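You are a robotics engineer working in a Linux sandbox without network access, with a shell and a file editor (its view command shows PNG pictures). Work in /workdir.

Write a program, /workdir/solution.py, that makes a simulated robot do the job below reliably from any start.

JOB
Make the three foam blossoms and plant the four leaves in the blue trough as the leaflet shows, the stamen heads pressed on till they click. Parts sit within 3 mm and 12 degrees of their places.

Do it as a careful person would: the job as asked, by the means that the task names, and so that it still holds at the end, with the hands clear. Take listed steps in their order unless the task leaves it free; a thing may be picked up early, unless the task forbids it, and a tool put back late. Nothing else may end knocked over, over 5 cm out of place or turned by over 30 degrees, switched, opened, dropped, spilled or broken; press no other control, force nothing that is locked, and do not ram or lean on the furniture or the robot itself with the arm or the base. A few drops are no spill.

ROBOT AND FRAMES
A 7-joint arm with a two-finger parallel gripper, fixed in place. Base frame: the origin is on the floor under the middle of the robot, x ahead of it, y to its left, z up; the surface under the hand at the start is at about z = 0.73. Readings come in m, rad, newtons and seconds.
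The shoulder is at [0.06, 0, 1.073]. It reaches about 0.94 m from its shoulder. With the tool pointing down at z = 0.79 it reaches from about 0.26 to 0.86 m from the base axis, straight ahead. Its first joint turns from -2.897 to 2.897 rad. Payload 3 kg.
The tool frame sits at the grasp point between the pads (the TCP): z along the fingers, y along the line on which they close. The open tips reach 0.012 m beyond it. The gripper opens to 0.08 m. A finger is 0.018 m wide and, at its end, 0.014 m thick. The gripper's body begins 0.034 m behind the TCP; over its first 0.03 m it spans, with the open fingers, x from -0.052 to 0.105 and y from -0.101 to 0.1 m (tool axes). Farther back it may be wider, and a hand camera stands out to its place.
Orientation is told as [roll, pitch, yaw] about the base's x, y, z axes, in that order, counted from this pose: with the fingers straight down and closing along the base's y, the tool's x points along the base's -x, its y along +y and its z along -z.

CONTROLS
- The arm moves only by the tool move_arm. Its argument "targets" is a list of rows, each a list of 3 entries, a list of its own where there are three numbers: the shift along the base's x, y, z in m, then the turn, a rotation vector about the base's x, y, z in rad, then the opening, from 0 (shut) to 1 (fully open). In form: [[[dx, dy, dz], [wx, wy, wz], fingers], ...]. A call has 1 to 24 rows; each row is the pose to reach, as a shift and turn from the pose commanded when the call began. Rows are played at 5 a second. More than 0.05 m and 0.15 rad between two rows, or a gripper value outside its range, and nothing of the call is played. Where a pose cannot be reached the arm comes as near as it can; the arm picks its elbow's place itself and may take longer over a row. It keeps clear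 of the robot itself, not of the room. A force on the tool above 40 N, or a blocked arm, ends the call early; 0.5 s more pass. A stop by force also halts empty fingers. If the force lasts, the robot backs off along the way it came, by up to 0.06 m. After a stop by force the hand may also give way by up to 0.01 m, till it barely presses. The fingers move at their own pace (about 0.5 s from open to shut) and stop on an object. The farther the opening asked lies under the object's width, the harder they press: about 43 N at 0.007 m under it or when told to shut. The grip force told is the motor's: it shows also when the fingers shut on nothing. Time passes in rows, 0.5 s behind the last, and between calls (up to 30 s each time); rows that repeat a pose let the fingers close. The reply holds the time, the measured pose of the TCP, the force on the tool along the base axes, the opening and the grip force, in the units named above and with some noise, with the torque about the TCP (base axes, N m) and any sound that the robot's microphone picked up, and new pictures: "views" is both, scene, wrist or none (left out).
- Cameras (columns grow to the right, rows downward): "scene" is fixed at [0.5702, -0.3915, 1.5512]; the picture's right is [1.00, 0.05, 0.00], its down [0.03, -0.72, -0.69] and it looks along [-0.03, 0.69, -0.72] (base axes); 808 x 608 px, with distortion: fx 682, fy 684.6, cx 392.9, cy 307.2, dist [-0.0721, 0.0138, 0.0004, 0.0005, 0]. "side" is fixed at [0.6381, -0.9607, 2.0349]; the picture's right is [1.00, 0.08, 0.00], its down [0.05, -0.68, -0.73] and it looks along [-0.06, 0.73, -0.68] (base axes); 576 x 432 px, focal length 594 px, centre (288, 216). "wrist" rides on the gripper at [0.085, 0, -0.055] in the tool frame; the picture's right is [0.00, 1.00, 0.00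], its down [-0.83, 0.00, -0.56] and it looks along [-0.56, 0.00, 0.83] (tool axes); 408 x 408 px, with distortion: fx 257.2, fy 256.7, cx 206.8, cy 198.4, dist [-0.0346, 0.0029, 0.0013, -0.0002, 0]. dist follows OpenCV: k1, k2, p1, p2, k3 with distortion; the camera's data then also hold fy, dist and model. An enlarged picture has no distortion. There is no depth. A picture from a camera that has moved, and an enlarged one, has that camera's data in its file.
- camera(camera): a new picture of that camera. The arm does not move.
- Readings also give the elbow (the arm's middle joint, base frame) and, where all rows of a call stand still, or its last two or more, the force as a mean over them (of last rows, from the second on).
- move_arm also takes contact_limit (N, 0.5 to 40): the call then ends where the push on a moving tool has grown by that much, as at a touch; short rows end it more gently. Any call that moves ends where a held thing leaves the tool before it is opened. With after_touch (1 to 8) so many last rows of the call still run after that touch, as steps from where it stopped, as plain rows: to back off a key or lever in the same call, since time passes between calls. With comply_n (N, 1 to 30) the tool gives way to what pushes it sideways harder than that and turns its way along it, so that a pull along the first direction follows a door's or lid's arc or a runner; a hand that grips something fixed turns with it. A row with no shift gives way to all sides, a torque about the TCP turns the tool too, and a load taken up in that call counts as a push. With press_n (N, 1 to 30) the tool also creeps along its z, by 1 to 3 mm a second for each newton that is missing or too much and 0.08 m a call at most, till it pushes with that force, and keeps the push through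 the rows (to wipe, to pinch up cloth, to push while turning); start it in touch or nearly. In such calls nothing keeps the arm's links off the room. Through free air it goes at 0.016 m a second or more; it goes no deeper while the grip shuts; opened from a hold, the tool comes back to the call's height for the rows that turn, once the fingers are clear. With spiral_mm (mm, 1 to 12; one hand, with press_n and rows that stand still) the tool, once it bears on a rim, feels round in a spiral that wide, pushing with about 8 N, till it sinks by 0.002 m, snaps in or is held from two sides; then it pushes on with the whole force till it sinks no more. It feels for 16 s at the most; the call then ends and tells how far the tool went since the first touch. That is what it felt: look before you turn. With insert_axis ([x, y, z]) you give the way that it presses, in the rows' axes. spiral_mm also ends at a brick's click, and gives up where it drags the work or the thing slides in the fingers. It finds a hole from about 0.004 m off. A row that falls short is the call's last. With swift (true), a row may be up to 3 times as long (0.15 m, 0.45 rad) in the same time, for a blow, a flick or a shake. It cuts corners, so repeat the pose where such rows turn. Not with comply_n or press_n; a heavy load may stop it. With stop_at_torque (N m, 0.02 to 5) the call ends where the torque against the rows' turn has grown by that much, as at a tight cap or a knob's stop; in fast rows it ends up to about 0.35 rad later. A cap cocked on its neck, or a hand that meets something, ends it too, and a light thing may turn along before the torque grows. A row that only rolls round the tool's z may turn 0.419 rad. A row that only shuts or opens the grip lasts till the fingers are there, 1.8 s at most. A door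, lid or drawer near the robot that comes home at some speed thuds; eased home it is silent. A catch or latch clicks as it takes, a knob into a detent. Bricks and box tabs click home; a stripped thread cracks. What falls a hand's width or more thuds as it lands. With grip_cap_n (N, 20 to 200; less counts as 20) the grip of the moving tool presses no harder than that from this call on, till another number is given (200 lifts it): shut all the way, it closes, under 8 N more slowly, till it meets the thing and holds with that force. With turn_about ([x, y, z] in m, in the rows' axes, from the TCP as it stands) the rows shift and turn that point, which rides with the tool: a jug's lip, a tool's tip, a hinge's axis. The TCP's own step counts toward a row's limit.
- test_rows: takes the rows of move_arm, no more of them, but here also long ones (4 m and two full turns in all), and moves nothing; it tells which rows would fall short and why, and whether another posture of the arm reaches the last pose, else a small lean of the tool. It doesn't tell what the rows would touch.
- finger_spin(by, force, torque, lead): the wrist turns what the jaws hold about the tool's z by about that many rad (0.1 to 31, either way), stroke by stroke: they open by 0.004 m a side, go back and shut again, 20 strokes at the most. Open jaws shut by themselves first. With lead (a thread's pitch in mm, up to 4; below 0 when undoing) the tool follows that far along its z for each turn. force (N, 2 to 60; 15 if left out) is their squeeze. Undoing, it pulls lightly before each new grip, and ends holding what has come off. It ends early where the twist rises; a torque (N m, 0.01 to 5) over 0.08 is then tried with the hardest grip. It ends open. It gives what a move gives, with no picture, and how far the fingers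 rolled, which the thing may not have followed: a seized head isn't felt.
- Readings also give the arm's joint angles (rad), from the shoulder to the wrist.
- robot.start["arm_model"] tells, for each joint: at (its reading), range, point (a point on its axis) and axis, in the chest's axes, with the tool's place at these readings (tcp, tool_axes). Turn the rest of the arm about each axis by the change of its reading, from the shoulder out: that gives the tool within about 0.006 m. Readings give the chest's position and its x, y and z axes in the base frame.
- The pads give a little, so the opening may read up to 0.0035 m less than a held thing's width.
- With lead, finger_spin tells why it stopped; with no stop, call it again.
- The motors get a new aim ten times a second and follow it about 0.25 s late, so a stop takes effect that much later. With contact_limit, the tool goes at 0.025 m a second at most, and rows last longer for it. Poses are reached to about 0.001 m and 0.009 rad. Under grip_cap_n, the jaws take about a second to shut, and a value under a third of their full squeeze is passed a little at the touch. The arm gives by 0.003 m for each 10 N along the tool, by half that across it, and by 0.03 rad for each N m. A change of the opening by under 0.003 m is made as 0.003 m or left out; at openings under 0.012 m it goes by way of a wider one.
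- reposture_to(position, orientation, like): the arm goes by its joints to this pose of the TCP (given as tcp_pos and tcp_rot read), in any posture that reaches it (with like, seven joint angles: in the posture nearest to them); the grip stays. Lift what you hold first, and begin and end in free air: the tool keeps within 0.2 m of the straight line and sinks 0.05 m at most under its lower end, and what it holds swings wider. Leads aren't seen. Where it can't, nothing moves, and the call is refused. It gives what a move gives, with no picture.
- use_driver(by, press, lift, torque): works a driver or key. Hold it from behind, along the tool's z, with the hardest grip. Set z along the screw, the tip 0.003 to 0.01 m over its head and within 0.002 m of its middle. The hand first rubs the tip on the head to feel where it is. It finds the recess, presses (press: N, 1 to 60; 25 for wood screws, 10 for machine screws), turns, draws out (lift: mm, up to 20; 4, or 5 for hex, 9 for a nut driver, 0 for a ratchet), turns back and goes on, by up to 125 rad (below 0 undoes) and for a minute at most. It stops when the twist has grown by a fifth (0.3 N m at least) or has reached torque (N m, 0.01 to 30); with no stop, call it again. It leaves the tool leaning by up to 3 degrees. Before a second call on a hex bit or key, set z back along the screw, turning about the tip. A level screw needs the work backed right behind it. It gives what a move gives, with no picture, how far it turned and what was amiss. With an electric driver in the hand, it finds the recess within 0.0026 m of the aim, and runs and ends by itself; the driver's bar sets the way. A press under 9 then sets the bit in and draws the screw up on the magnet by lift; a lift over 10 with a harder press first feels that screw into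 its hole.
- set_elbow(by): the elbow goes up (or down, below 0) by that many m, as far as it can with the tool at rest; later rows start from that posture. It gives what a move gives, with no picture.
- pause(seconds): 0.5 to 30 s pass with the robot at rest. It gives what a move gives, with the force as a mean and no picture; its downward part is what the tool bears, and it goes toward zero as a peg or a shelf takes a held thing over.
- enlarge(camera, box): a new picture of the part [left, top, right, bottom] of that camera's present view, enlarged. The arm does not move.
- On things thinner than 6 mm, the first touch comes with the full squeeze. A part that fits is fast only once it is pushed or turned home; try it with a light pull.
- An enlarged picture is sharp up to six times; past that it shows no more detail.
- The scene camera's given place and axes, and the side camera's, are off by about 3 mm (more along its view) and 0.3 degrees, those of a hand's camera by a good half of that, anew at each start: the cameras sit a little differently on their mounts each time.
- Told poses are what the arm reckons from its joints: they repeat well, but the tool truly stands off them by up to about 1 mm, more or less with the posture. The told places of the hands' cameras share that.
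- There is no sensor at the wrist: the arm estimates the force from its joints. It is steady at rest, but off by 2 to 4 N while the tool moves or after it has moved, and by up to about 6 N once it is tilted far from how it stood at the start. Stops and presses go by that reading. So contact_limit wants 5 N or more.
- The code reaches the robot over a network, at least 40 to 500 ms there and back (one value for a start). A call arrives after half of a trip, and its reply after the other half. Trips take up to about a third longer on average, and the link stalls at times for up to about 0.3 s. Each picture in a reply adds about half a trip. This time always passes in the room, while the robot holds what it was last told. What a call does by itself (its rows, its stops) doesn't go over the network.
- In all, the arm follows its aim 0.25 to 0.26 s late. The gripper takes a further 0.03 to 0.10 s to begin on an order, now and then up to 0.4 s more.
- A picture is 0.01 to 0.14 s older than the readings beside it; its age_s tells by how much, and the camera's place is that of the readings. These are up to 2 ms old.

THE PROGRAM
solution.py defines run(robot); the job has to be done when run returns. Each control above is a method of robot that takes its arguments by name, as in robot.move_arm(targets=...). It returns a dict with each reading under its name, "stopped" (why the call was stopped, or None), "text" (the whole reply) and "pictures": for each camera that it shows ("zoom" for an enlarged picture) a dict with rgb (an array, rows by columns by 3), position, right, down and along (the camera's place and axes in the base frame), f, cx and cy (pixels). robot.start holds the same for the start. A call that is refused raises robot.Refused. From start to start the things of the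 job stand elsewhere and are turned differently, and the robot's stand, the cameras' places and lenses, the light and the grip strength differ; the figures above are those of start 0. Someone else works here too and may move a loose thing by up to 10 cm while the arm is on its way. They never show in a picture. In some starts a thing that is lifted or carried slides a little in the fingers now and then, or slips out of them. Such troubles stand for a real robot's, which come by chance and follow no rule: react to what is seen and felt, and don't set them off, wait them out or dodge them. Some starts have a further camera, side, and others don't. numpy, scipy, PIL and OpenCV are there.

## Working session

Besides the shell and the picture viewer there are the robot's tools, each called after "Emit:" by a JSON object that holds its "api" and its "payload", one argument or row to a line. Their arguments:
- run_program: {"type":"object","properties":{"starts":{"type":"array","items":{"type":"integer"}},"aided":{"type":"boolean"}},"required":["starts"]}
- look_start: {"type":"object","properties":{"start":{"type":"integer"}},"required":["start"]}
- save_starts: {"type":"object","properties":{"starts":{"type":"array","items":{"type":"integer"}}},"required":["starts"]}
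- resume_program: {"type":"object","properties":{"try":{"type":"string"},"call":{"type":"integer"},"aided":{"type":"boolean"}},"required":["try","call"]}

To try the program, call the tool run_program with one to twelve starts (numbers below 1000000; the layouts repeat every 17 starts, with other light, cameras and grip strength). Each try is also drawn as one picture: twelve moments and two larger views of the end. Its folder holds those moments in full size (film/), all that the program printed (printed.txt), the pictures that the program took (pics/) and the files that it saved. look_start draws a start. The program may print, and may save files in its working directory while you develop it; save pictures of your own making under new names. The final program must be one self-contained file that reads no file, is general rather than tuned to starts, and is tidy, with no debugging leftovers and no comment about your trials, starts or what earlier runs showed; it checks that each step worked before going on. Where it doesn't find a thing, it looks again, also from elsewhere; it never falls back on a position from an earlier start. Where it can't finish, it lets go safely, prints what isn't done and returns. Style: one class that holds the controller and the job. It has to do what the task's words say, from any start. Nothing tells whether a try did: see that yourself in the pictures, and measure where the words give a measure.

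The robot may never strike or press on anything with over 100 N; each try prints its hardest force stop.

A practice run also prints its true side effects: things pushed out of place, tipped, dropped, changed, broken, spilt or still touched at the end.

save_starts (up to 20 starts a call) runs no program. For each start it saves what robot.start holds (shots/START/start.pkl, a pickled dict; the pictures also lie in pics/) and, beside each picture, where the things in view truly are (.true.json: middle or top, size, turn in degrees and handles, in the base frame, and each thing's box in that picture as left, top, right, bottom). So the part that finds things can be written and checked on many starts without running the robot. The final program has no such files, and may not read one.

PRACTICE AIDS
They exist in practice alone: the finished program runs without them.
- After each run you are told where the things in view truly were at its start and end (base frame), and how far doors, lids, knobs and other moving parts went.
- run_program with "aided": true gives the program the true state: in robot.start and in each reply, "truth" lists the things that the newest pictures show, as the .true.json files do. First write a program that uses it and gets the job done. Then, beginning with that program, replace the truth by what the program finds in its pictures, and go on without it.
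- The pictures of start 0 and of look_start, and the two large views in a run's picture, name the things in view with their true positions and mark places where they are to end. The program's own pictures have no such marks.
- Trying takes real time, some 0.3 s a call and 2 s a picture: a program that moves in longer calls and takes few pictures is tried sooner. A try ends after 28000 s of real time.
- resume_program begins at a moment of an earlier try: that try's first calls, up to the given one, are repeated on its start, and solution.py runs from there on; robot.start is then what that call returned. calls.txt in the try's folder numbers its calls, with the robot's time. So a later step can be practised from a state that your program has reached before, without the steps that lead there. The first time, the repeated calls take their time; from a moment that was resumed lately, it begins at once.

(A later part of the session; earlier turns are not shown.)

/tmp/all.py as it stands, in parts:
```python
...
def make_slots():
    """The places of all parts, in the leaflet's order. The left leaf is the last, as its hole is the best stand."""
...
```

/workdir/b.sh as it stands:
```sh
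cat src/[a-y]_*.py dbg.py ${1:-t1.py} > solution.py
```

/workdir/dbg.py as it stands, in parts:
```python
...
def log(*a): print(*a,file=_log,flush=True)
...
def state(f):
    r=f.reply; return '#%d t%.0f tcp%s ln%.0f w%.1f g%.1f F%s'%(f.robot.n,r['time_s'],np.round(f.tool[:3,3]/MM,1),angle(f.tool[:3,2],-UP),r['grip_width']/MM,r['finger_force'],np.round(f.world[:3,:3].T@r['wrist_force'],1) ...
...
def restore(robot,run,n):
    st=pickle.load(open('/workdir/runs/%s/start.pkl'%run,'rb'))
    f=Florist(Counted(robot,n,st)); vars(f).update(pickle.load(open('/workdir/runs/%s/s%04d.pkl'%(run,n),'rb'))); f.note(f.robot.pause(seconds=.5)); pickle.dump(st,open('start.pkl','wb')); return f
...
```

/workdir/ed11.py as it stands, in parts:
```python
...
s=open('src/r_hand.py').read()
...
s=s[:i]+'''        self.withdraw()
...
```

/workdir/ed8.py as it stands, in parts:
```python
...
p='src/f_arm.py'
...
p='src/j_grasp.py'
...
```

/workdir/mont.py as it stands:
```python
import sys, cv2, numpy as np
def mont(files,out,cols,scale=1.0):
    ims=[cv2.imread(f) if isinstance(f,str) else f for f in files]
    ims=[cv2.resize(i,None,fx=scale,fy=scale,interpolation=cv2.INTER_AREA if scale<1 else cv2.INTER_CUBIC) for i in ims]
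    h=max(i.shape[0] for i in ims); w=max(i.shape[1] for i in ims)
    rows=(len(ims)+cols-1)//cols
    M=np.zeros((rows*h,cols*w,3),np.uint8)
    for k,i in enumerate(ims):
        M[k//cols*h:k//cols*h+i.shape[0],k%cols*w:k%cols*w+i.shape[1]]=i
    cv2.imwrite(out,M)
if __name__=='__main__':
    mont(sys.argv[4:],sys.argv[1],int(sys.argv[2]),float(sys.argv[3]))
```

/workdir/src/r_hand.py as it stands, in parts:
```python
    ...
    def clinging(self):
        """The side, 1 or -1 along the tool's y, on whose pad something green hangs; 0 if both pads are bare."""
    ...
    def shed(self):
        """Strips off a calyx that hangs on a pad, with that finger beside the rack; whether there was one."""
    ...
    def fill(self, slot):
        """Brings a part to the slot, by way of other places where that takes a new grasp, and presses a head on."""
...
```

```bash
cd /workdir; cut -c1-200 runs/050_start82/log.txt; cd runs/050_start82; python3 ../../mont.py /tmp/m.png 4 0.7 d0*.jpg
```

```text
  held moved5.1 [ 1.3 -4.4 17.7] xyz[-0.3 21.7 96.7] yaw-149.2 tilt10.3 fit0.98 n1 sq0.01 d001 #748 t1000 tcp[ -1.9  15.9 113.9] ln9 w30.0 g0.1 F[-0.8  1.8 -0.8]
  held moved0.2 [ 1.4 -4.4 17.7] xyz[ 0.2 18.5 96.9] yaw-143.0 tilt0.6 fit0.96 n1 sq0.01 d002 #753 t1004 tcp[ -1.7  15.1 115. ] ln11 w30.0 g0.0 F[-0.8  0.1  0.6]
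  slack [-0.   0.4 -0.2] fit0.98
  hover home xyz[ 0.1 19.1 49.3] yaw-143.0 tilt0.0
  held moved1.2 [ 1.4 -3.9 17.2] xyz[ 0.7 19.4 84.6] yaw-143.1 tilt2.5 fit0.94 n1 sq0.01 d003 #757 t1008 tcp[ -1.4  16.6 102.1] ln11 w30.0 g0.1 F[-1.   1.1 -0.8]
  lower True #758 t1010 tcp[-2.1 15.8 67. ] ln10 w30.0 g0.1 F[-2.3 -0.5  0.8]
    step #761 t1014 tcp[-1.8 15.9 65.9] ln10 w44.0 g0.1 F[-0.4  2.3  0.9]
    step #762 t1015 tcp[-1.8 16.3 64.8] ln10 w43.7 g0.0 F[-1.1  2.1  3.6]
    step #763 t1016 tcp[-1.7 16.4 63.8] ln10 w43.5 g0.1 F[-0.8  0.4  5. ]
    step #764 t1018 tcp[-1.6 16.5 63.3] ln10 w43.5 g0.2 F[-1.3 -1.1  6.6]
    step #765 t1019 tcp[-1.5 16.1 62.6] ln10 w43.5 g0.1 F[-0.8  0.6 10. ]
    step #766 t1020 tcp[-1.4 16.6 62.1] ln10 w43.5 g0.1 F[ 0.5 -1.2 12.7]
    step #767 t1021 tcp[-1.4 16.6 61.6] ln10 w43.2 g0.2 F[ 1.8 -2.5 16.5]
    step #768 t1022 tcp[-1.4 16.5 61.3] ln10 w43.0 g0.1 F[ 1.5 -3.7 18.2]
    step #769 t1024 tcp[-1.3 16.8 60.9] ln10 w42.8 g0.1 F[ 1.6 -5.3 22.2]
    step #770 t1025 tcp[-1.2 17.3 60.7] ln10 w42.5 g0.0 F[ 2.3 -6.6 27.2]
    step #771 t1026 tcp[-1.1 17.7 60.5] ln10 w42.5 g0.0 F[ 2.3 -7.3 29. ]
    step #772 t1028 tcp[-1.  17.8 60.3] ln10 w42.5 g0.0 F[ 2.1 -6.1 32.2]
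    step #773 t1029 tcp[-0.7 17.8 60.1] ln10 w42.3 g0.0 F[ 2.3 -7.9 36.2]
    stop 774 stopped in row 2: the force on the tool passed its limit at 42 N (the readings are from af
  stripped #777 t1034 tcp[-6.  21.8 66. ] ln10 w43.5 g0.1 F[ 3.  -1.3  1. ] d004
    step #780 t1035 tcp[-5.8 21.9 64.8] ln10 w43.5 g0.1 F[ 3.  -0.6  2.9]
    step #781 t1036 tcp[-6.  21.9 63.6] ln10 w43.5 g0.2 F[ 4.5 -2.1  4.5]
    step #782 t1038 tcp[-5.9 22.1 63. ] ln10 w43.2 g0.0 F[ 4.7 -3.3  8.1]
    step #783 t1039 tcp[-6.  22.2 62.4] ln10 w43.0 g0.1 F[ 4.8 -5.4 10.8]
    step #784 t1040 tcp[-6.  22.3 61.9] ln10 w42.8 g0.0 F[ 5.1 -6.6 14.5]
    step #785 t1041 tcp[-5.9 22.3 61.5] ln10 w42.8 g0.1 F[ 5.2 -7.3 16.2]
    step #786 t1043 tcp[-5.8 22.6 61.1] ln10 w42.5 g0.1 F[ 5.3 -8.3 18.7]
    step #787 t1044 tcp[-5.6 22.7 60.7] ln10 w42.5 g0.0 F[ 5.7 -8.9 22.3]
    step #788 t1045 tcp[-5.5 23.1 60.3] ln9 w42.5 g0.1 F[  5.9 -10.4  25.7]
    stop 789 stopped in row 3: the force on the tool passed its limit at 40 N (the readings are from af
    step #789 t1047 tcp[-8.9 23.8 54.5] ln9 w44.0 g0.0 F[-1.3 -1.8  4.2]
  stripped #793 t1052 tcp[-9.  26.4 65.4] ln10 w44.0 g0.0 F[-1.5  0.6 -0.5] d005
  wiped fit0.92 n3 sq0.00 d006 #795 t1052 tcp[-9.  26.4 65.4] ln10 w44.0 g0.0 F[-1.5  0.6 -0.5]
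  NO SLACK [ 0.5 -2.9  0. ] fit0.20 n1 sq-0.00 d007
  NO SLACK [ 0.7 -3.3  0.2] fit0.12 n1 sq-0.00 d008
  TROUGH xyz[-8.2  7.1  0. ] yaw1.1 tilt0.0
  !! sits badly d0.3 a0.7/6.8 xyz[-8.7 29.2 47.8] yaw-5.7 tilt0.7 fit0.95 n6 sq0.00 d009
END #813 t1068 tcp[ 44.5 -25.6 123.9] ln28 w44.0 g0.1 F[-0.8 -0.9 -0.6]
```

View /tmp/m.png

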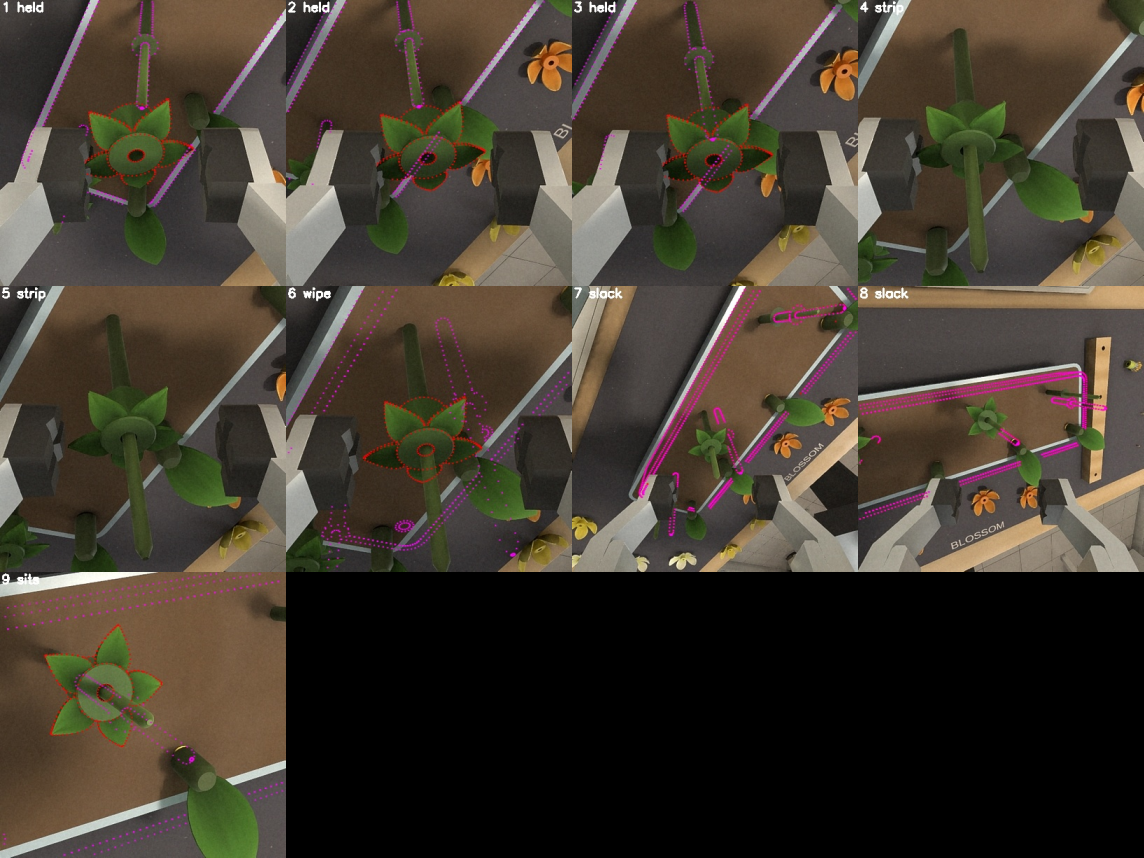

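```bash
cd /workdir; cat > t2.py <<'E'
def run(robot):
    globals()['CAP']=737+190
    f=restore(robot,'044_start82',737)
    f.loose=[p for p in f.loose if p.sure and p.kind!='calyx']
    try:
        if f.clinging(): f.shed()
        slot=[s for s in make_slots() if s.name=='calyx of blossom 2'][0]
        f.fill(slot)
    except (Trouble,Missing) as e: log(e)
    log('END',state(f))
E
sh b.sh t2.py
```

```text
(no output)
```

Emit:
{"api": "resume_program", "payload": {
  "try": "044_start82",
  "call": 737
}}

```text
start 82: the program ran to its end; ended at 1087 s after 81 calls; force stops 0; side effects: none; picture: runs/051_start82/film.png
truly, at the start (base frame, m): calyx middle [0.395, 0.458, 0.742], turned 144.0 degrees; large petal layer middle [0.255, 0.557, 0.742], turned -66.0 degrees; medium petal layer middle [0.314, 0.383, 0.739], turned 44.0 degrees; small petal layer middle [0.403, 0.388, 0.744], turned -27.0 degrees; calyx middle [0.419, 0.541, 0.742], turned -86.0 degrees; large petal layer middle [0.293, 0.647, 0.742], turned -20.0 degrees; medium petal layer middle [0.439, 0.669, 0.743], turned 80.0 degrees; small petal layer middle [0.494, 0.329, 0.744], turned 34.0 degrees; calyx middle [0.652, 0.486, 0.742], turned 152.0 degrees; large petal layer middle [0.343, 0.728, 0.742], turned 89.0 degrees; medium petal layer middle [0.226, 0.459, 0.738], turned -107.0 degrees; small petal layer middle [0.531, 0.261, 0.744], turned 23.0 degrees; leaf pick middle [0.563, 0.093, 0.745], turned -145.0 degrees; leaf pick middle [0.689, 0.201, 0.758], turned -45.0 degrees; leaf pick middle [0.864, 0.245, 0.751], turned -123.0 degrees; leaf pick middle [0.845, 0.317, 0.741], turned 120.0 degrees
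truly, at the end (base frame, m): calyx middle [0.587, 0.42, 0.83], turned 173.0 degrees; large petal layer middle [0.255, 0.557, 0.742], turned -66.0 degrees; medium petal layer middle [0.314, 0.383, 0.739], turned 44.0 degrees; small petal layer middle [0.403, 0.388, 0.744], turned -27.0 degrees; calyx middle [0.419, 0.541, 0.742], turned -86.0 degrees; large petal layer middle [0.293, 0.647, 0.742], turned -20.0 degrees; medium petal layer middle [0.439, 0.669, 0.743], turned 80.0 degrees; small petal layer middle [0.494, 0.329, 0.744], turned 34.0 degrees; calyx middle [0.521, 0.487, 0.812], turned 101.0 degrees; large petal layer middle [0.344, 0.728, 0.742], turned 89.0 degrees; medium petal layer middle [0.226, 0.458, 0.738], turned -107.0 degrees; small petal layer middle [0.531, 0.261, 0.744], turned 23.0 degrees; leaf pick middle [0.573, 0.328, 0.779], turned -119.0 degrees; leaf pick middle [0.438, 0.471, 0.779], turned 175.0 degrees; leaf pick middle [0.499, 0.4, 0.779], turned -149.0 degrees; leaf pick middle [0.646, 0.27, 0.779], turned -82.0 degrees
```

```bash
cd /workdir; cut -c1-200 runs/051_start82/log.txt
```

```text
  CLINGS -1 d001 #739 t986 tcp[395.6  50.1 142.7] ln34 w54.0 g0.1 F[ 0.  -0.3  0.6]
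  CLINGS -1 d002 #743 t991 tcp[200.6 -79.4  59.5] ln0 w54.0 g0.0 F[ 1.2  1.9 -1.2]
  stripped #767 t1023 tcp[202.8 -99.2  -3.5] ln0 w54.0 g0.0 F[-1.4  1.6 -1.3] d003
 look1 1.5s [211. -99. -26.] small[  71 -134] calyx[205 -95] head[371 -39] ['d004']
  shed True #776 t1031 tcp[ 191.2 -133.5  150.9] ln34 w54.0 g0.0 F[-1.2  0.5  0.1]
== calyx of blossom 2 cpu4 real70 #776 t1031 tcp[ 191.2 -133.5  150.9] ln34 w54.0 g0.0 F[-1.2  0.5  0.1]
 look2 3.9s [205. -95. -16.] calyx[205 -95] ['d005', 'd006']
 plan 0.3s xyz[203.2 -94.4 -22.1] yaw-12.5 tilt1.1 -> home xyz[ 0.1 18.7 49.5] yaw1.0 tilt0.0 c0.3 G [ 1.   0.  15.2] th0 ln1 w33
  grip #793 t1058 tcp[204.5 -94.3  -6.9] ln1 w30.2 g1.8 F[-2.2  0.9 -1.5]
  held moved1.7 [-0.8 -0.5 14.7] xyz[203.5 -93.5  23.4] yaw-13.1 tilt2.4 fit0.74 n35 sq0.00 d007 #797 t1062 tcp[204.4 -94.2  38. ] ln1 w30.2 g1.8 F[ 0.1 -0.5 -1.8]
    stop 799 the held thing left the tool; the commanded pose is now the measured one
  held moved1.7 [-0.8 -0.5 15.1] xyz[ 0.2 18.9 96.2] yaw5.0 tilt5.0 fit0.79 n35 sq0.00 d008 #804 t1072 tcp[  1.6  18.9 111.2] ln3 w30.2 g1.9 F[-1.4  0.1 -1.6]
  slack [ 0.1  0.3 -0.1] fit0.99
  hover home xyz[ 0.2 19.1 49.4] yaw1.0 tilt0.0
  held moved0.8 [-0.9 -1.  15.1] xyz[ 0.7 18.8 83.7] yaw-0.2 tilt0.7 fit0.82 n35 sq0.00 d009 #811 t1079 tcp[ 1.6 19.9 98.5] ln8 w30.2 g1.4 F[-0.2 -0.1 -1.2]
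  lower True #812 t1083 tcp[ 1.2 20.5 64.8] ln7 w30.2 g1.3 F[-0.1  0.3 -0.1]
  slack [ 0.   0.4 -0. ] fit0.98
  SITS d0.8 a0.1/1.1 xyz[-0.  19.5 48. ] yaw2.1 tilt0.1 fit0.95 n6 sq0.00 d010
END #818 t1087 tcp[ 2.1 25.5 99.2] ln7 w44.2 g0.1 F[-1.  -0.4 -1. ]
```

```bash
cd /workdir; grep -l "lost from sight" runs/*/log.txt; grep -c "stopped on its way" runs/04[34]*/log.txt runs/039*/log.txt | grep -v ":0"; grep -n "Missing" src/*.py dbg.py | cut -c1-140; grep -h "passed its limit" runs/04[34]*/log.txt | wc -l
```

```text
runs/032_start16/log.txt
runs/033_start31/log.txt
runs/048_start82/log.txt
runs/043_start55/log.txt:1
runs/039_start28/log.txt:1
src/p_ctrl.py:15:class Missing(Exception):
src/r_hand.py:297:        raise Missing(f"no {NAMES[slot.kind]} was found")
src/r_hand.py:459:        except (Trouble, Missing, self.robot.Refused) as trouble:
dbg.py:74:            if s.n>CAP: raise Missing('call cap')
dbg.py:93:    except (Trouble,Missing) as e: log('GAVE UP',e); print('GAVE UP',e)
1
```

```bash
cd /workdir; grep -n "passed its limit" -B14 -A12 runs/043_start55/log.txt | grep -v "slack\|hover" | sed -e 's/  */ /g' | cut -c1-190; grep -n "stopped on its way" -B5 -A3 runs/039_start28/log.txt | sed -e 's/  */ /g' | cut -c1-190
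```

```text
18- held moved0.1 [-3.9 0. 15.3] xyz[124.8 -30.2 24.2] yaw-35.3 tilt0.1 fit0.93 n1 sq0.38 d020 #165 t260 tcp[119.4 -26.2 38.5] ln10 w6.7 g17.9 F[ 1.6 -0.5 0.5]
21- held moved0.0 [-3.8 -0. 15.3] xyz[125.4 -29.6 11.2] yaw-34.9 tilt0.2 fit0.91 n1 sq0.37 d021 #170 t265 tcp[120.1 -25.8 25.5] ln10 w6.7 g18.0 F[ 0.3 -1.6 0.2]
22- lower True #171 t267 tcp[119.7 -26.8 15.2] ln10 w6.7 g17.6 F[ 0.7 -1.7 0.1]
24- SITS d0.5 a4.8/1.4 xyz[125.1 -30.2 0.4] yaw-36.4 tilt4.8 fit0.98 n6 sq-0.00 d022
25-== leaf 3 cpu48 real299 #175 t271 tcp[114.4 -23.7 49.7] ln10 w20.7 g0.1 F[-0.4 -1.5 -0.9]
26- look2 2.8s [245. 140. -29.] leaf[245 141] ['d023', 'd024']
27- plan 0.4s xyz[222.1 146.9 -39.3] yaw-3.7 tilt72.8 -> stand xyz[-124.1 -30.2 10.2] yaw99.9 tilt5.0 c9.9 G [3.4 9.4 4. ] th60 ln13 w12
28- grip #198 t308 tcp[222.5 147. -29.3] ln13 w6.3 g26.8 F[ 1.8 -0.8 1.3]
29- held moved3.8 [ 1.2 -0. 7.6] xyz[222. 147.4 8.7] yaw-6.2 tilt79.0 fit0.87 n60 sq0.45 d025 #202 t313 tcp[222.2 146.5 16.4] ln13 w6.1 g26.7 F[ 1.9 0.4 -0.4]
30- SOUND 205 ['heard: thud']
31- stop 205 the held thing left the tool; the commanded pose is now the measured one
32: stop 206 the force on the tool passed its limit at 40 N (the readings are from after the stop); the
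33- !! travel the arm was stopped on its way | #206 t324 tcp[-131.6 -27.8 45.8] ln67 w0.8 g0.0 F[ 2.3 -0.2 -1.5] 
34- look1 0.2s [245. 140. -40.] head[243 29] ['d026']
35-survey {'calyx': 2, 'leaf': 1, 'large': 3, 'medium': 3, 'head': 2, 'small': 3} clues 4
36- recovered #252 t400 tcp[390.1 69.3 141.5] ln35 w30.7 g0.1 F[ 0.5 -1.5 -0.1]
37-== leaf 3 cpu71 real401 #252 t400 tcp[390.1 69.3 141.5] ln35 w30.7 g0.1 F[ 0.5 -1.5 -0.1]
38- look2 4.1s [-87. 13. 8.] leaf[-102 -2] calyx[-91 94] ['d038', 'd039']
39- plan 3.4s xyz[-118. -20.5 20.8] yaw49.2 tilt171.9 -> rest xyz[ 286.5 -124.4 -27.3] yaw120.0 tilt90.0 c20.4 G [-0. -6.8 -0.9] th120 ln60 w12
40- grip #276 t445 tcp[-122.6 -16. 24. ] ln60 w6.1 g25.0 F[ 1.3 -2.7 5.3]
41- held moved1.8 [ 0.1 -0. 7.2] xyz[-117.3 -19.9 65.7] yaw46.5 tilt171.2 fit0.80 n60 sq0.42 d040 #280 t450 tcp[-122.3 -16.4 69.4] ln60 w6.0 g24.3 F[-1.1 -1.3 -0.8]
42- held moved2.2 [ 1.7 -0. 6.6] xyz[ 257.7 -133.3 -18.3] yaw0.1 tilt87.8 fit0.86 n5 sq0.40 d041 #287 t464 tcp[ 257.1 -135.5 -11.9] ln33 w6.0 g24.9 F[-1.7 -1.1 1.6]
43- stop 288 the held thing left the tool; the commanded pose is now the measured one
44- !! study_held the leaf is not in the fingers | #291 t470 tcp[ 256.9 -133.5 -11.3] ln31 w0.0 g0.1 F[ 2.1 -0.6 1.2] fit0.86 n5 sq0.40 d042
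78-== leaf 1 cpu104 real634 #414 t554 tcp[ 307.8 -111.8 16.5] ln40 w20.5 g0.0 F[-0.4 -0.4 -0.3]
79- look2 2.8s [300. -71. -16.] leaf[281 -65] head[ 367 -103] ['d054', 'd055']
80- plan 2.7s xyz[276.1 -89. -19.6] yaw78.1 tilt171.9 -> rest xyz[-338.5 -152. -31.8] yaw180.0 tilt90.0 c19.8 G [ 3.3 9. -1.5] th140 ln38 w12
81- held moved4.4 [10.2 -0. 5.6] xyz[274.7 -90.3 28.7] yaw76.6 tilt171.6 fit0.85 n60 sq0.39 d056 #439 t587 tcp[285.9 -88.2 26.9] ln38 w6.3 g18.8 F[0.2 0.9 0.8]
82- stop 446 the force on the tool passed its limit at 40 N (the readings are from after the stop); the
83: !! travel the arm was stopped on its way | #446 t602 tcp[-338.6 -146.6 -3.7] ln50 w6.3 g19.9 F[-1.1 0.2 -0.8] 
84- REFUSED 449 reposture_to it found no way there; nothing moved from [ 1.517 0.304 -0.148 2.41 -2.178 0.529 -3.588] to [ 0.9491 0.3326 0.382 2.3382 -1.3248 0.607 -3.4969] [0.2105 0.5022 0.
85- look1 4.5s [-350. -120. -40.] large[-370 -30] medium[-267 -13] large[-422 -133] leaf[-326 -112] calyx[-212 -146] medium[-278 -160] ['d057']
86- recovered #465 t626 tcp[-327.8 -151.6 136.5] ln34 w21.3 g0.1 F[-0.6 0.4 1.1]
```

```bash
cd /workdir && ls && wc -l src/*.py && cat src/p_ctrl.py
```

```text
__pycache__
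b.sh
base.py
cal38.pkl
chk1.py
chk10.py
chk11.py
chk12.py
chk13.py
chk14.py
chk15.py
chk16.py
chk17.py
chk18.py
chk19.py
chk2.py
chk20.py
chk21.py
chk22.py
chk23.py
chk24.py
chk25.py
chk26.py
chk27.py
chk28.py
chk29.py
chk3.py
chk30.py
chk31.py
chk32.py
chk33.py
chk34.py
chk35.py
chk36.py
chk37.py
chk38.py
chk39.py
chk4.py
chk40.py
chk41.py
chk5.py
chk6.py
chk7.py
chk8.py
chk9.py
dbg.py
dev.py
ed1.py
ed10.py
ed11.py
ed12.py
ed13.py
ed14.py
ed15.py
ed2.py
ed3.py
ed4.py
ed5.py
ed6.py
ed7.py
ed8.py
ed9.py
ev.sh
fit2.py
fit3.py
fit4.py
fit5.py
fit6.py
fit_trough.py
hand1.py
hd1.py
hd2.py
hd3.py
hd4.py
hd5.py
hd6.py
last.sh
layouts.pkl
lg.sh
mem.py
mk.py
mont.py
off.py
off2.py
off3.py
off4.py
off5.py
pics
q1.py
q2.py
runs
seg.sh
shapes.pkl
shapes2.pkl
shots
solution.py
src
src_032
src_033
src_037
src_038
src_039
src_043
src_044
st.py
start0
sub.py
t1.py
t2.py
t3.py
tl.py
trough0.pkl
trough1.pkl
troughs.pkl
tw.py
v
vw1.py
which
xbase.py
   142 src/a_geom.py
    68 src/b_kit.py
   115 src/c_view.py
    65 src/d_fit.py
    92 src/e_find.py
    71 src/f_arm.py
   141 src/g_room.py
    63 src/h_parts.py
   258 src/i_search.py
   332 src/j_grasp.py
   350 src/p_ctrl.py
    99 src/q_job.py
   463 src/r_hand.py
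     4 src/z_run.py
  2263 total


# ---------------------------------------------------------------- the controller and the job

# Where to look for loose parts (mm), and where the hand rests at the end, in the trough's frame.
SURVEY = ((-440, 60), (-440, -160), (-250, -160), (-250, 60), (0, 90), (-70, -160), (110, -160), (240, 70),
          (290, -160), (430, -160), (430, 70))
PARKING = np.array([0, -160, 220]) * MM


class Trouble(Exception):
    """A step that could not be done as planned."""


class Missing(Exception):
    """A part that is nowhere to be seen."""


class Florist:
    """The controller and the job. Poses are kept in the frame in which the trough was found,
    which stands at self.world in the robot's base frame."""

    def __init__(self, robot):
        self.robot = robot
        self.trough, self.clicks = np.eye(4), 0
        self.mount, self.bias, self.zeros = np.eye(4), np.zeros(6), np.zeros(7)
        self.set_world(np.eye(4), robot.start)
        self.lens = robot.start["pictures"]["wrist"]
        self.camera = inverse(self.tool) @ make_view(self.lens).told
        self.opening = FULL_OPENING
        self.loose, self.planted, self.held, self.awkward = [], {}, None, []
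        self.leaflet = LEAFLET + np.array([(-60, 40), (0, 0), (0, 0)]) * MM
        self.random = np.random.default_rng(0)

    # ------------------------------------------------------------ moving

    def set_world(self, world, reply):
        self.world, self.arm = world, make_arm(self.robot.start, world)
        self.note(reply)

    def true_pose(self, told, posture):
        """Where the tool is, given its told pose in the base frame, as the joints' zeros are a little off."""
        reckoned, true = forward(self.arm, np.array([posture, posture + self.zeros]))[0]
        return true @ inverse(reckoned) @ inverse(self.world) @ told

    def note(self, reply):
        self.reply, self.posture = reply, np.array(reply["joint angles"])
        self.told = pose(reply["tcp_pos"], Rotation.from_euler("xyz", reply["tcp_rot"]).as_matrix()) @ POINTING_DOWN
        self.tool = self.true_pose(self.told, self.posture)
        self.clicks += bool(re.search("heard:.*(snap|click)", reply.get("text", "")))

    def move(self, goal, pace=0.04, rest=0, leeway=0.01, **limits):
        """Goes straight to the goal, at so many metres a row. False if it was stopped by a touch."""
        for _ in range(8):
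            shift = self.world[:3, :3] @ (goal[:3, 3] - self.tool[:3, 3])
            roll = self.world[:3, :3] @ rotation_between(self.tool, goal)
            count = int(max(np.linalg.norm(shift) / pace, np.linalg.norm(roll) / 0.14)) + 1
            shares = np.minimum(np.arange(1, count + rest + 1) / count, 1)[:24]
            rows = [[list(shift * share), list(roll * share), self.opening / FULL_OPENING] for share in shares]
            self.note(self.robot.move_arm(targets=rows, **limits))
            stopped = self.reply["stopped"]
            if stopped and "held thing" not in stopped:
                return False
            if not stopped and shares[-1] == 1:
                break
        if distance(self.tool, goal) > leeway:
            raise Trouble("a pose is out of reach")
        return True

    def align(self, goal):
        """Comes as near to the goal as the arm can."""
        for _ in range(4):
            if not self.move(goal, 0.005, 1) or distance(self.tool, goal) < 0.45 * MM:
                break

    def step(self, rise, rows=3, **limits):
        """Shifts the arm's aim up or down, wherever the tool itself has got to."""
        row = [[0, 0, rise], [0, 0, 0], self.opening / FULL_OPENING]
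        self.note(self.robot.move_arm(targets=[row] * rows, **limits))

    def set_fingers(self, opening, force=20):
        self.opening = float(np.clip(opening, 0, FULL_OPENING))
        for _ in range(4):
            self.step(0, 5, grip_cap_n=force)
            if not self.reply["stopped"]:
                break

    def fixed_points(self):
        return np.concatenate([apply(self.trough, TROUGH_POINTS), leaflet_ends(self.leaflet)]
                              + [part_points(part) for part in self.planted.values()])

    def loose_points(self, but=None):
        return np.concatenate([np.zeros((0, 3))] + [part_points(part) for part in self.loose if part is not but])

    def things(self):
        """Points of the stems and of all parts that are not in the hand."""
        return np.concatenate([self.fixed_points(), self.loose_points()])

    def path_gap(self, path):
        """The least room along a path of postures, relative to what is wanted there."""
        steps = np.concatenate([np.linspace(a, b, int(np.abs(b - a).max() / 0.025) + 2)
                                for a, b in zip(path, path[1:])])
        tools, things = forward(self.arm, steps)[0], self.things()
        gap = np.minimum(hand_gap(tools, self.opening, things), arm_gap(self.arm, steps, things))
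        if self.held:
            load = carried(tools, part_points(self.held, self.held.in_hand)[::3])
            gap = np.minimum(gap, np.minimum(room_gap(load), cKDTree(things).query(load)[0] - 3 * MM).min(1))
        gone = np.r_[0, np.cumsum(np.abs(np.diff(steps, axis=0)).max(1))]
        wanted = np.minimum(0.03, np.minimum(gap[0] + 0.1 * gone, gap[-1] + 0.1 * (gone[-1] - gone)))
        return float((gap - wanted).min())

    def raised(self, posture, height):
        tool = forward(self.arm, posture[None])[0][0]
        inward = unit((self.arm.points[0] - tool[:3, 3]) * [1, 1, 0])
        return solve(self.arm, shifted(tool, (UP + 0.15 * inward) * height), posture[None], 15)[0][0]

    def arch(self, first, last):
        """Postures in short steps after the first, up to the last, with which the tool does not sag."""
        steps = np.linspace(first, last, int(np.abs(last - first).max() / 0.9) + 2)
        tools = forward(self.arm, steps)[0]
        tools[:, 2, 3] = np.maximum(tools[:, 2, 3], np.linspace(*tools[[0, -1], 2, 3], len(steps)))
        return [*solve(self.arm, tools, steps, 10, 0)[0][1:-1], last]

    def route(self, posture):
        routes = []
        for first, second in ((0, 0), (0.04, 0.04), (0.09, 0.03), (0.03, 0.09), (0.1, 0.1), (0.17, 0.17), (0.27, 0.27)):
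            via = [self.raised(self.posture, first), self.raised(posture, second)] if first else []
            path = [self.posture]
            for corner in via + [posture]:
                path += self.arch(path[-1], corner)
            routes.append((self.path_gap(path), path))
            if routes[-1][0] > -3 * MM:
                return path
        gap, path = max(routes, key=lambda route: route[0])
        if gap < -20 * MM:
            raise Trouble("no free way")
        return path

    def travel(self, posture):
        """Goes to the posture through free air, by the joints where the robot will, else in short straight moves."""
        for step in self.route(posture)[1:]:
            try:
                free = self.swing(step)
            except self.robot.Refused:
                tools = forward(self.arm, np.linspace(self.posture, step, 5)[1:])[0]
                free = all(self.move(tool, leeway=0.06) for tool in tools)
            if not free:
                raise Trouble("the arm was stopped on its way")

    def swing(self, posture):
        """Goes to the posture by the joints. False if it was stopped by a touch. Where a part seems to leave
        the fingers, they close anew, as the foam may only have given way."""
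        goal = self.world @ forward(self.arm, posture[None])[0][0] @ POINTING_DOWN
        angles = Rotation.from_matrix(goal[:3, :3]).as_euler("xyz")
        for _ in range(3):
            self.note(self.robot.reposture_to(position=list(goal[:3, 3]), orientation=list(angles), like=list(posture)))
            if "held thing" not in (self.reply["stopped"] or ""):
                break
            self.set_fingers(self.opening)
            if self.held:
                self.check_hold()
        return not self.reply["stopped"]

    def unhook(self):
        """Where the forearm starts out round the mast: swings it clear, stretches it up and brings it to the front."""
        elbow, wrist = forward(self.arm, self.posture[None])[1][0, 3:5]
        forearm, to_mast = unit((wrist - elbow) * [1, 1, 0]), self.arm.mast - elbow
        if forearm @ to_mast < 0 or np.cross(forearm, to_mast)[2] > 0.08:
            return
        corners = np.tile(self.posture, (6, 1))
        corners[1:, 2] += 0.6
        corners[2:, 3] = 0.9
        corners[3:, [1, 3]] = 0, 0.7
        corners[4:, [0, 2]] = 0.5, 0
        corners[5] = 0.5, -0.2, 0, 2.2, 0, 1, 0.5
        for first, last in zip(corners, corners[1:]):
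            for posture in np.linspace(first, last, int(np.abs(last - first).max() / 0.5) + 2)[1:]:
                with suppress(self.robot.Refused):
                    if not self.swing(posture):
                        raise Trouble("the arm was stopped on its way")

    def best_postures(self, tools, things):
        """For each pose the easiest posture that reaches it and keeps clear, and its cost."""
        postures, reached = postures_for(self.arm, tools, self.posture)
        clear = arm_gap(self.arm, postures.reshape(-1, 7), things).reshape(reached.shape) > 0
        cost = 0.12 * np.linalg.norm(postures - self.posture, axis=2) + strain(self.arm, postures)
        cost = np.where(reached & clear, cost, np.inf)
        return postures[np.arange(len(tools)), cost.argmin(1)], cost.min(1)

    # ------------------------------------------------------------ looking

    def snap(self, point, radius):
        """An enlarged picture of the hand camera, of so many metres round the point."""
        lens, size = self.lens, len(self.lens["rgb"])
        local = apply(inverse(self.tool @ self.camera), point)
        depth = max(local[2], 0.03)
        half = int(np.clip(radius / depth * lens["f"], size / 12, size / 2))
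        u, v = np.clip(local[:2] / depth * lens["f"] + [lens["cx"], lens["cy"]], half, size - half).astype(int).tolist()
        reply = self.robot.enlarge(camera="wrist", box=[u - half, v - half, u + half, v + half])
        view = make_view(reply["pictures"]["zoom"])
        view.posture, view.opening = self.posture, self.reply["grip_width"]
        return self.placed(view)

    def placed(self, view):
        """The view with the true places of the hand and its camera, and with what may stand in its way."""
        view.tool = self.true_pose(nudged(view.told, -self.bias) @ inverse(self.camera), view.posture)
        view.eye = view.tool @ self.camera @ self.mount
        view.screens = [(view.tool, np.concatenate([finger_boxes(view.opening), PALM[:1]])),
                        (self.trough, TROUGH[None]), (np.eye(4), RACK[None]), (SHEAR, self.leaflet[None])]
        return view

    def others(self, part=None):
        """The parts whose poses are known, but for this one."""
        return [other for other in (*self.planted.values(), *self.loose) if other.sure and other is not part]

    def trough_view(self, view, trough):
        """The view with the parts left out that might be mistaken for the edges of the trough, if it stands so."""
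        shown = [make_part(part.kind, trough @ inverse(self.trough) @ part.pose, True)
                 for part in self.planted.values()]
        shown += [make_part(self.held.kind, view.tool @ self.held.in_hand, True)] if self.held else []
        view = behind(view, shown + self.loose)
        view.screens = [view.screens[0], (trough, TROUGH[None] + [6 * MM, -6 * MM]), *view.screens[2:]]
        return view

    def slack(self, point):
        """How far the trough stands off its reckoned place, which differs a little with the arm's posture;
        None if it isn't there."""
        view = self.trough_view(self.snap(point, 0.11), self.trough)
        fit = refine(MODELS["trough"], self.trough, [view], (2, 1.2, 0.7, 0.5), shift=0.6, tilt=0.01, twist=0.01)
        there = fit.fit > 0.7 and distance(fit.pose, self.trough) < 1.5 * MM
        return fit.pose[:3, 3] - self.trough[:3, 3] if there else None

    def follow_trough(self):
        """Measures the trough anew, as it stands loose, and takes along what is in it."""
        views, fits = [], []
        for reach in (0.3, 0.22):
            views.append(self.look(self.trough[:3, 3], 0.17, reach, views, (60, 90)))
        for guess in (self.trough, inverse(self.world) @ spotted_trough(views[0], self.world).pose):
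            T = levelled(trough_near(bare(views[0]), guess).pose, 0)
            fits.append(refine(MODELS["trough"], T, [self.trough_view(view, T) for view in views],
                               shift=1, tilt=0.01, twist=0.5))
        best = max(fits, key=lambda fit: fit.fit)
        if best.fit < 0.6:
            raise Trouble("the trough was lost from sight")
        shift = levelled(best.pose, 0) @ inverse(self.trough)
        for part in self.planted.values():
            part.pose = shift @ part.pose
        self.trough = shift @ self.trough

    def look(self, point, radius, reach=0.16, earlier=(), slopes=(55, 90), pointing=None):
        """Takes the camera to a free place within reach of the point, unlike the earlier views, for a picture."""
        tools = np.array([spin(yaw) @ POINTING_DOWN @ turn([0, pitch, 0]) @ turn([roll, 0, 0])
                          for yaw in range(0, 360, 30) for pitch in (-0.3, 0, 0.3, 0.6, 0.9)
                          for roll in (-0.4, 0, 0.4)])
        eyes = tools @ self.camera
        tools[:, :3, 3] = point - reach * eyes[:, :3, 2] - eyes[:, :3, 3]
        sights, things = eyes[:, :3, 2], self.things()
        slope = np.degrees(np.arcsin(-sights[:, 2]))
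        cost = np.abs(slope - np.clip(slope, *slopes)) / 20 + self.random.random(len(tools)) / 20
        for view in earlier:
            cost += np.maximum(0, 40 - np.degrees(np.arccos(sights @ unit(point - view.eye[:3, 3]) * 0.999))) / 15
        if pointing is not None:
            cost += 8 * np.linalg.norm(tools[:, :3, 2] - pointing, axis=1) ** 2
        for side in ((0.02, 0, 0), (-0.02, 0, 0), (0, 0.02, 0), (0, -0.02, 0)):
            cost += screened(point - reach * sights, point + side, ROOM[2:4]) / 2
        cost += 0.1 * np.arccos(np.clip((np.einsum("nij,ij->n", tools[:, :3, :3], self.tool[:3, :3]) - 1) / 2, -1, 1))
        usable = np.flatnonzero(within_reach(self.arm, tools) & (hand_gap(tools, self.opening, things) > 0.015))
        usable = usable[np.argsort(cost[usable])[:30]]
        if len(usable):
            postures, effort = self.best_postures(tools[usable], things)
            if np.isfinite(effort.min()):
                self.travel(postures[np.argmin(cost[usable] + effort)])
                self.step(0, 1)
                return self.snap(point, radius)
        if reach > 0.45:
            raise Trouble("no place to look from")
        return self.look(point, radius, reach + 0.05, earlier, slopes, pointing)

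    def find_trough(self):
        """Finds the trough with the room's cameras, then measures it and the hand camera's seat from near by."""
        for name in ("scene", "side", "wrist"):
            if name not in self.robot.start["pictures"]:
                continue
            view = make_view(self.robot.camera(camera=name)["pictures"][name])
            best = spotted_trough(view, np.eye(4))
            if best.fit > 0.5 and self.measure_trough(levelled(best.pose, SOIL_HEIGHT)):
                view.eye = inverse(best.pose) @ view.told
                return self.find_leaflet(view)
        raise Trouble("the trough was not found")

    def measure_trough(self, world):
        """Looks at the trough with the hand leaning every way, which also tells the errors of camera and arm."""
        self.mount, self.zeros = np.eye(4), np.zeros(7)
        self.set_world(world, self.reply)
        views = [self.look(UP * 0.02, 0.15, 0.3, pointing=-UP)]
        tools = [self.told]
        self.set_world(world @ levelled(trough_near(views[0], np.eye(4)).pose, 0), self.reply)
        for lean, degrees in ((50, 50), (50, 90), (50, 130), (50, 170), (50, 220), (0, 180), (50, 270), (50, 320),
                              (50, 10), (0, 0)):
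            pointing = unit(bearing(degrees) * np.tan(np.radians(lean)) - UP)
            views.append(self.look(np.array([-0.09 * bearing(degrees)[0], 0, 0.02]), 0.09, 0.18, pointing=pointing))
            tools.append(self.told)
        self.camera, self.bias = camera_seat(tools, [view.told for view in views], self.camera)
        for _ in range(2):
            shift, seat, zeros = calibrate([bare(self.placed(view)) for view in views], self.arm)
            self.mount, self.zeros = self.mount @ seat, self.zeros + zeros
            self.set_world(self.world @ shift, self.reply)
        return edge_fit(MODELS["trough"], np.eye(4), [bare(self.placed(view)) for view in views]) > 0.7

    def find_leaflet(self, overview):
        """Narrows down the room that is left free for the leaflet."""
        views = [overview, self.look(np.array([0.19, 0.15, -0.03]), 0.1, 0.24, slopes=(60, 90))]
        views[-1].screens.pop()
        best = max((refine(MODELS["leaflet"], pose((x, 0, 0)), views, (8, 5, 3, 2), shift=4, tilt=0.3, twist=0.5)
                    for x in np.arange(-0.06, 0.04, 0.01)), key=lambda fit: fit.fit)
        if best.fit > 0.6:
            self.leaflet = LEAFLET + np.array([best.pose[0, 3] + np.array([-6, 6]) * MM, (0, 0), (0, 0)])

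    def sort_out(self, views, point, radius):
        """Replaces what was known of the loose parts about the point by what the views show."""
        self.loose = [part for part in self.loose if np.linalg.norm((middle_of(part) - point)[:2]) > radius]
        known = [make_part("stems", self.trough, True)] + self.others()
        self.loose = merged(self.loose, parts_in(views, known, self.random))

    def scan(self, point, radius=0.11):
        self.sort_out([self.look(point, 0.15, 0.27, slopes=(80, 90))], point, radius)

    def survey(self, scatter=0.0):
        """Looks over the whole work place for loose parts."""
        self.loose = []
        for x, y in SURVEY + self.random.normal(size=(len(SURVEY), 2)) * scatter:
            self.scan(np.array([x, y, -35]) * MM, 0)

    def search(self):
        """Looks everywhere again, from other places, and also round the stems."""
        self.survey(25)
        for collar in STEMS:
            self.inspect(apply(self.trough, np.array(collar) * MM))

    def inspect(self, point):
        """Finds anew, from two sides, what lies about the point."""
        views = []
        for _ in range(2):
            views.append(self.look(point, 0.06, 0.16, views))
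        self.sort_out(views, point, 0.042)
        for slot in make_slots():
            if slot.kind == "head" and slot.name not in self.planted and slot.below.name in self.planted:
                centre = self.planted[slot.below.name].pose[:3, 3]
                if np.linalg.norm(centre - point) < 0.05:
                    self.loose = merged(self.loose, heads_in_blossom(views, centre))
```

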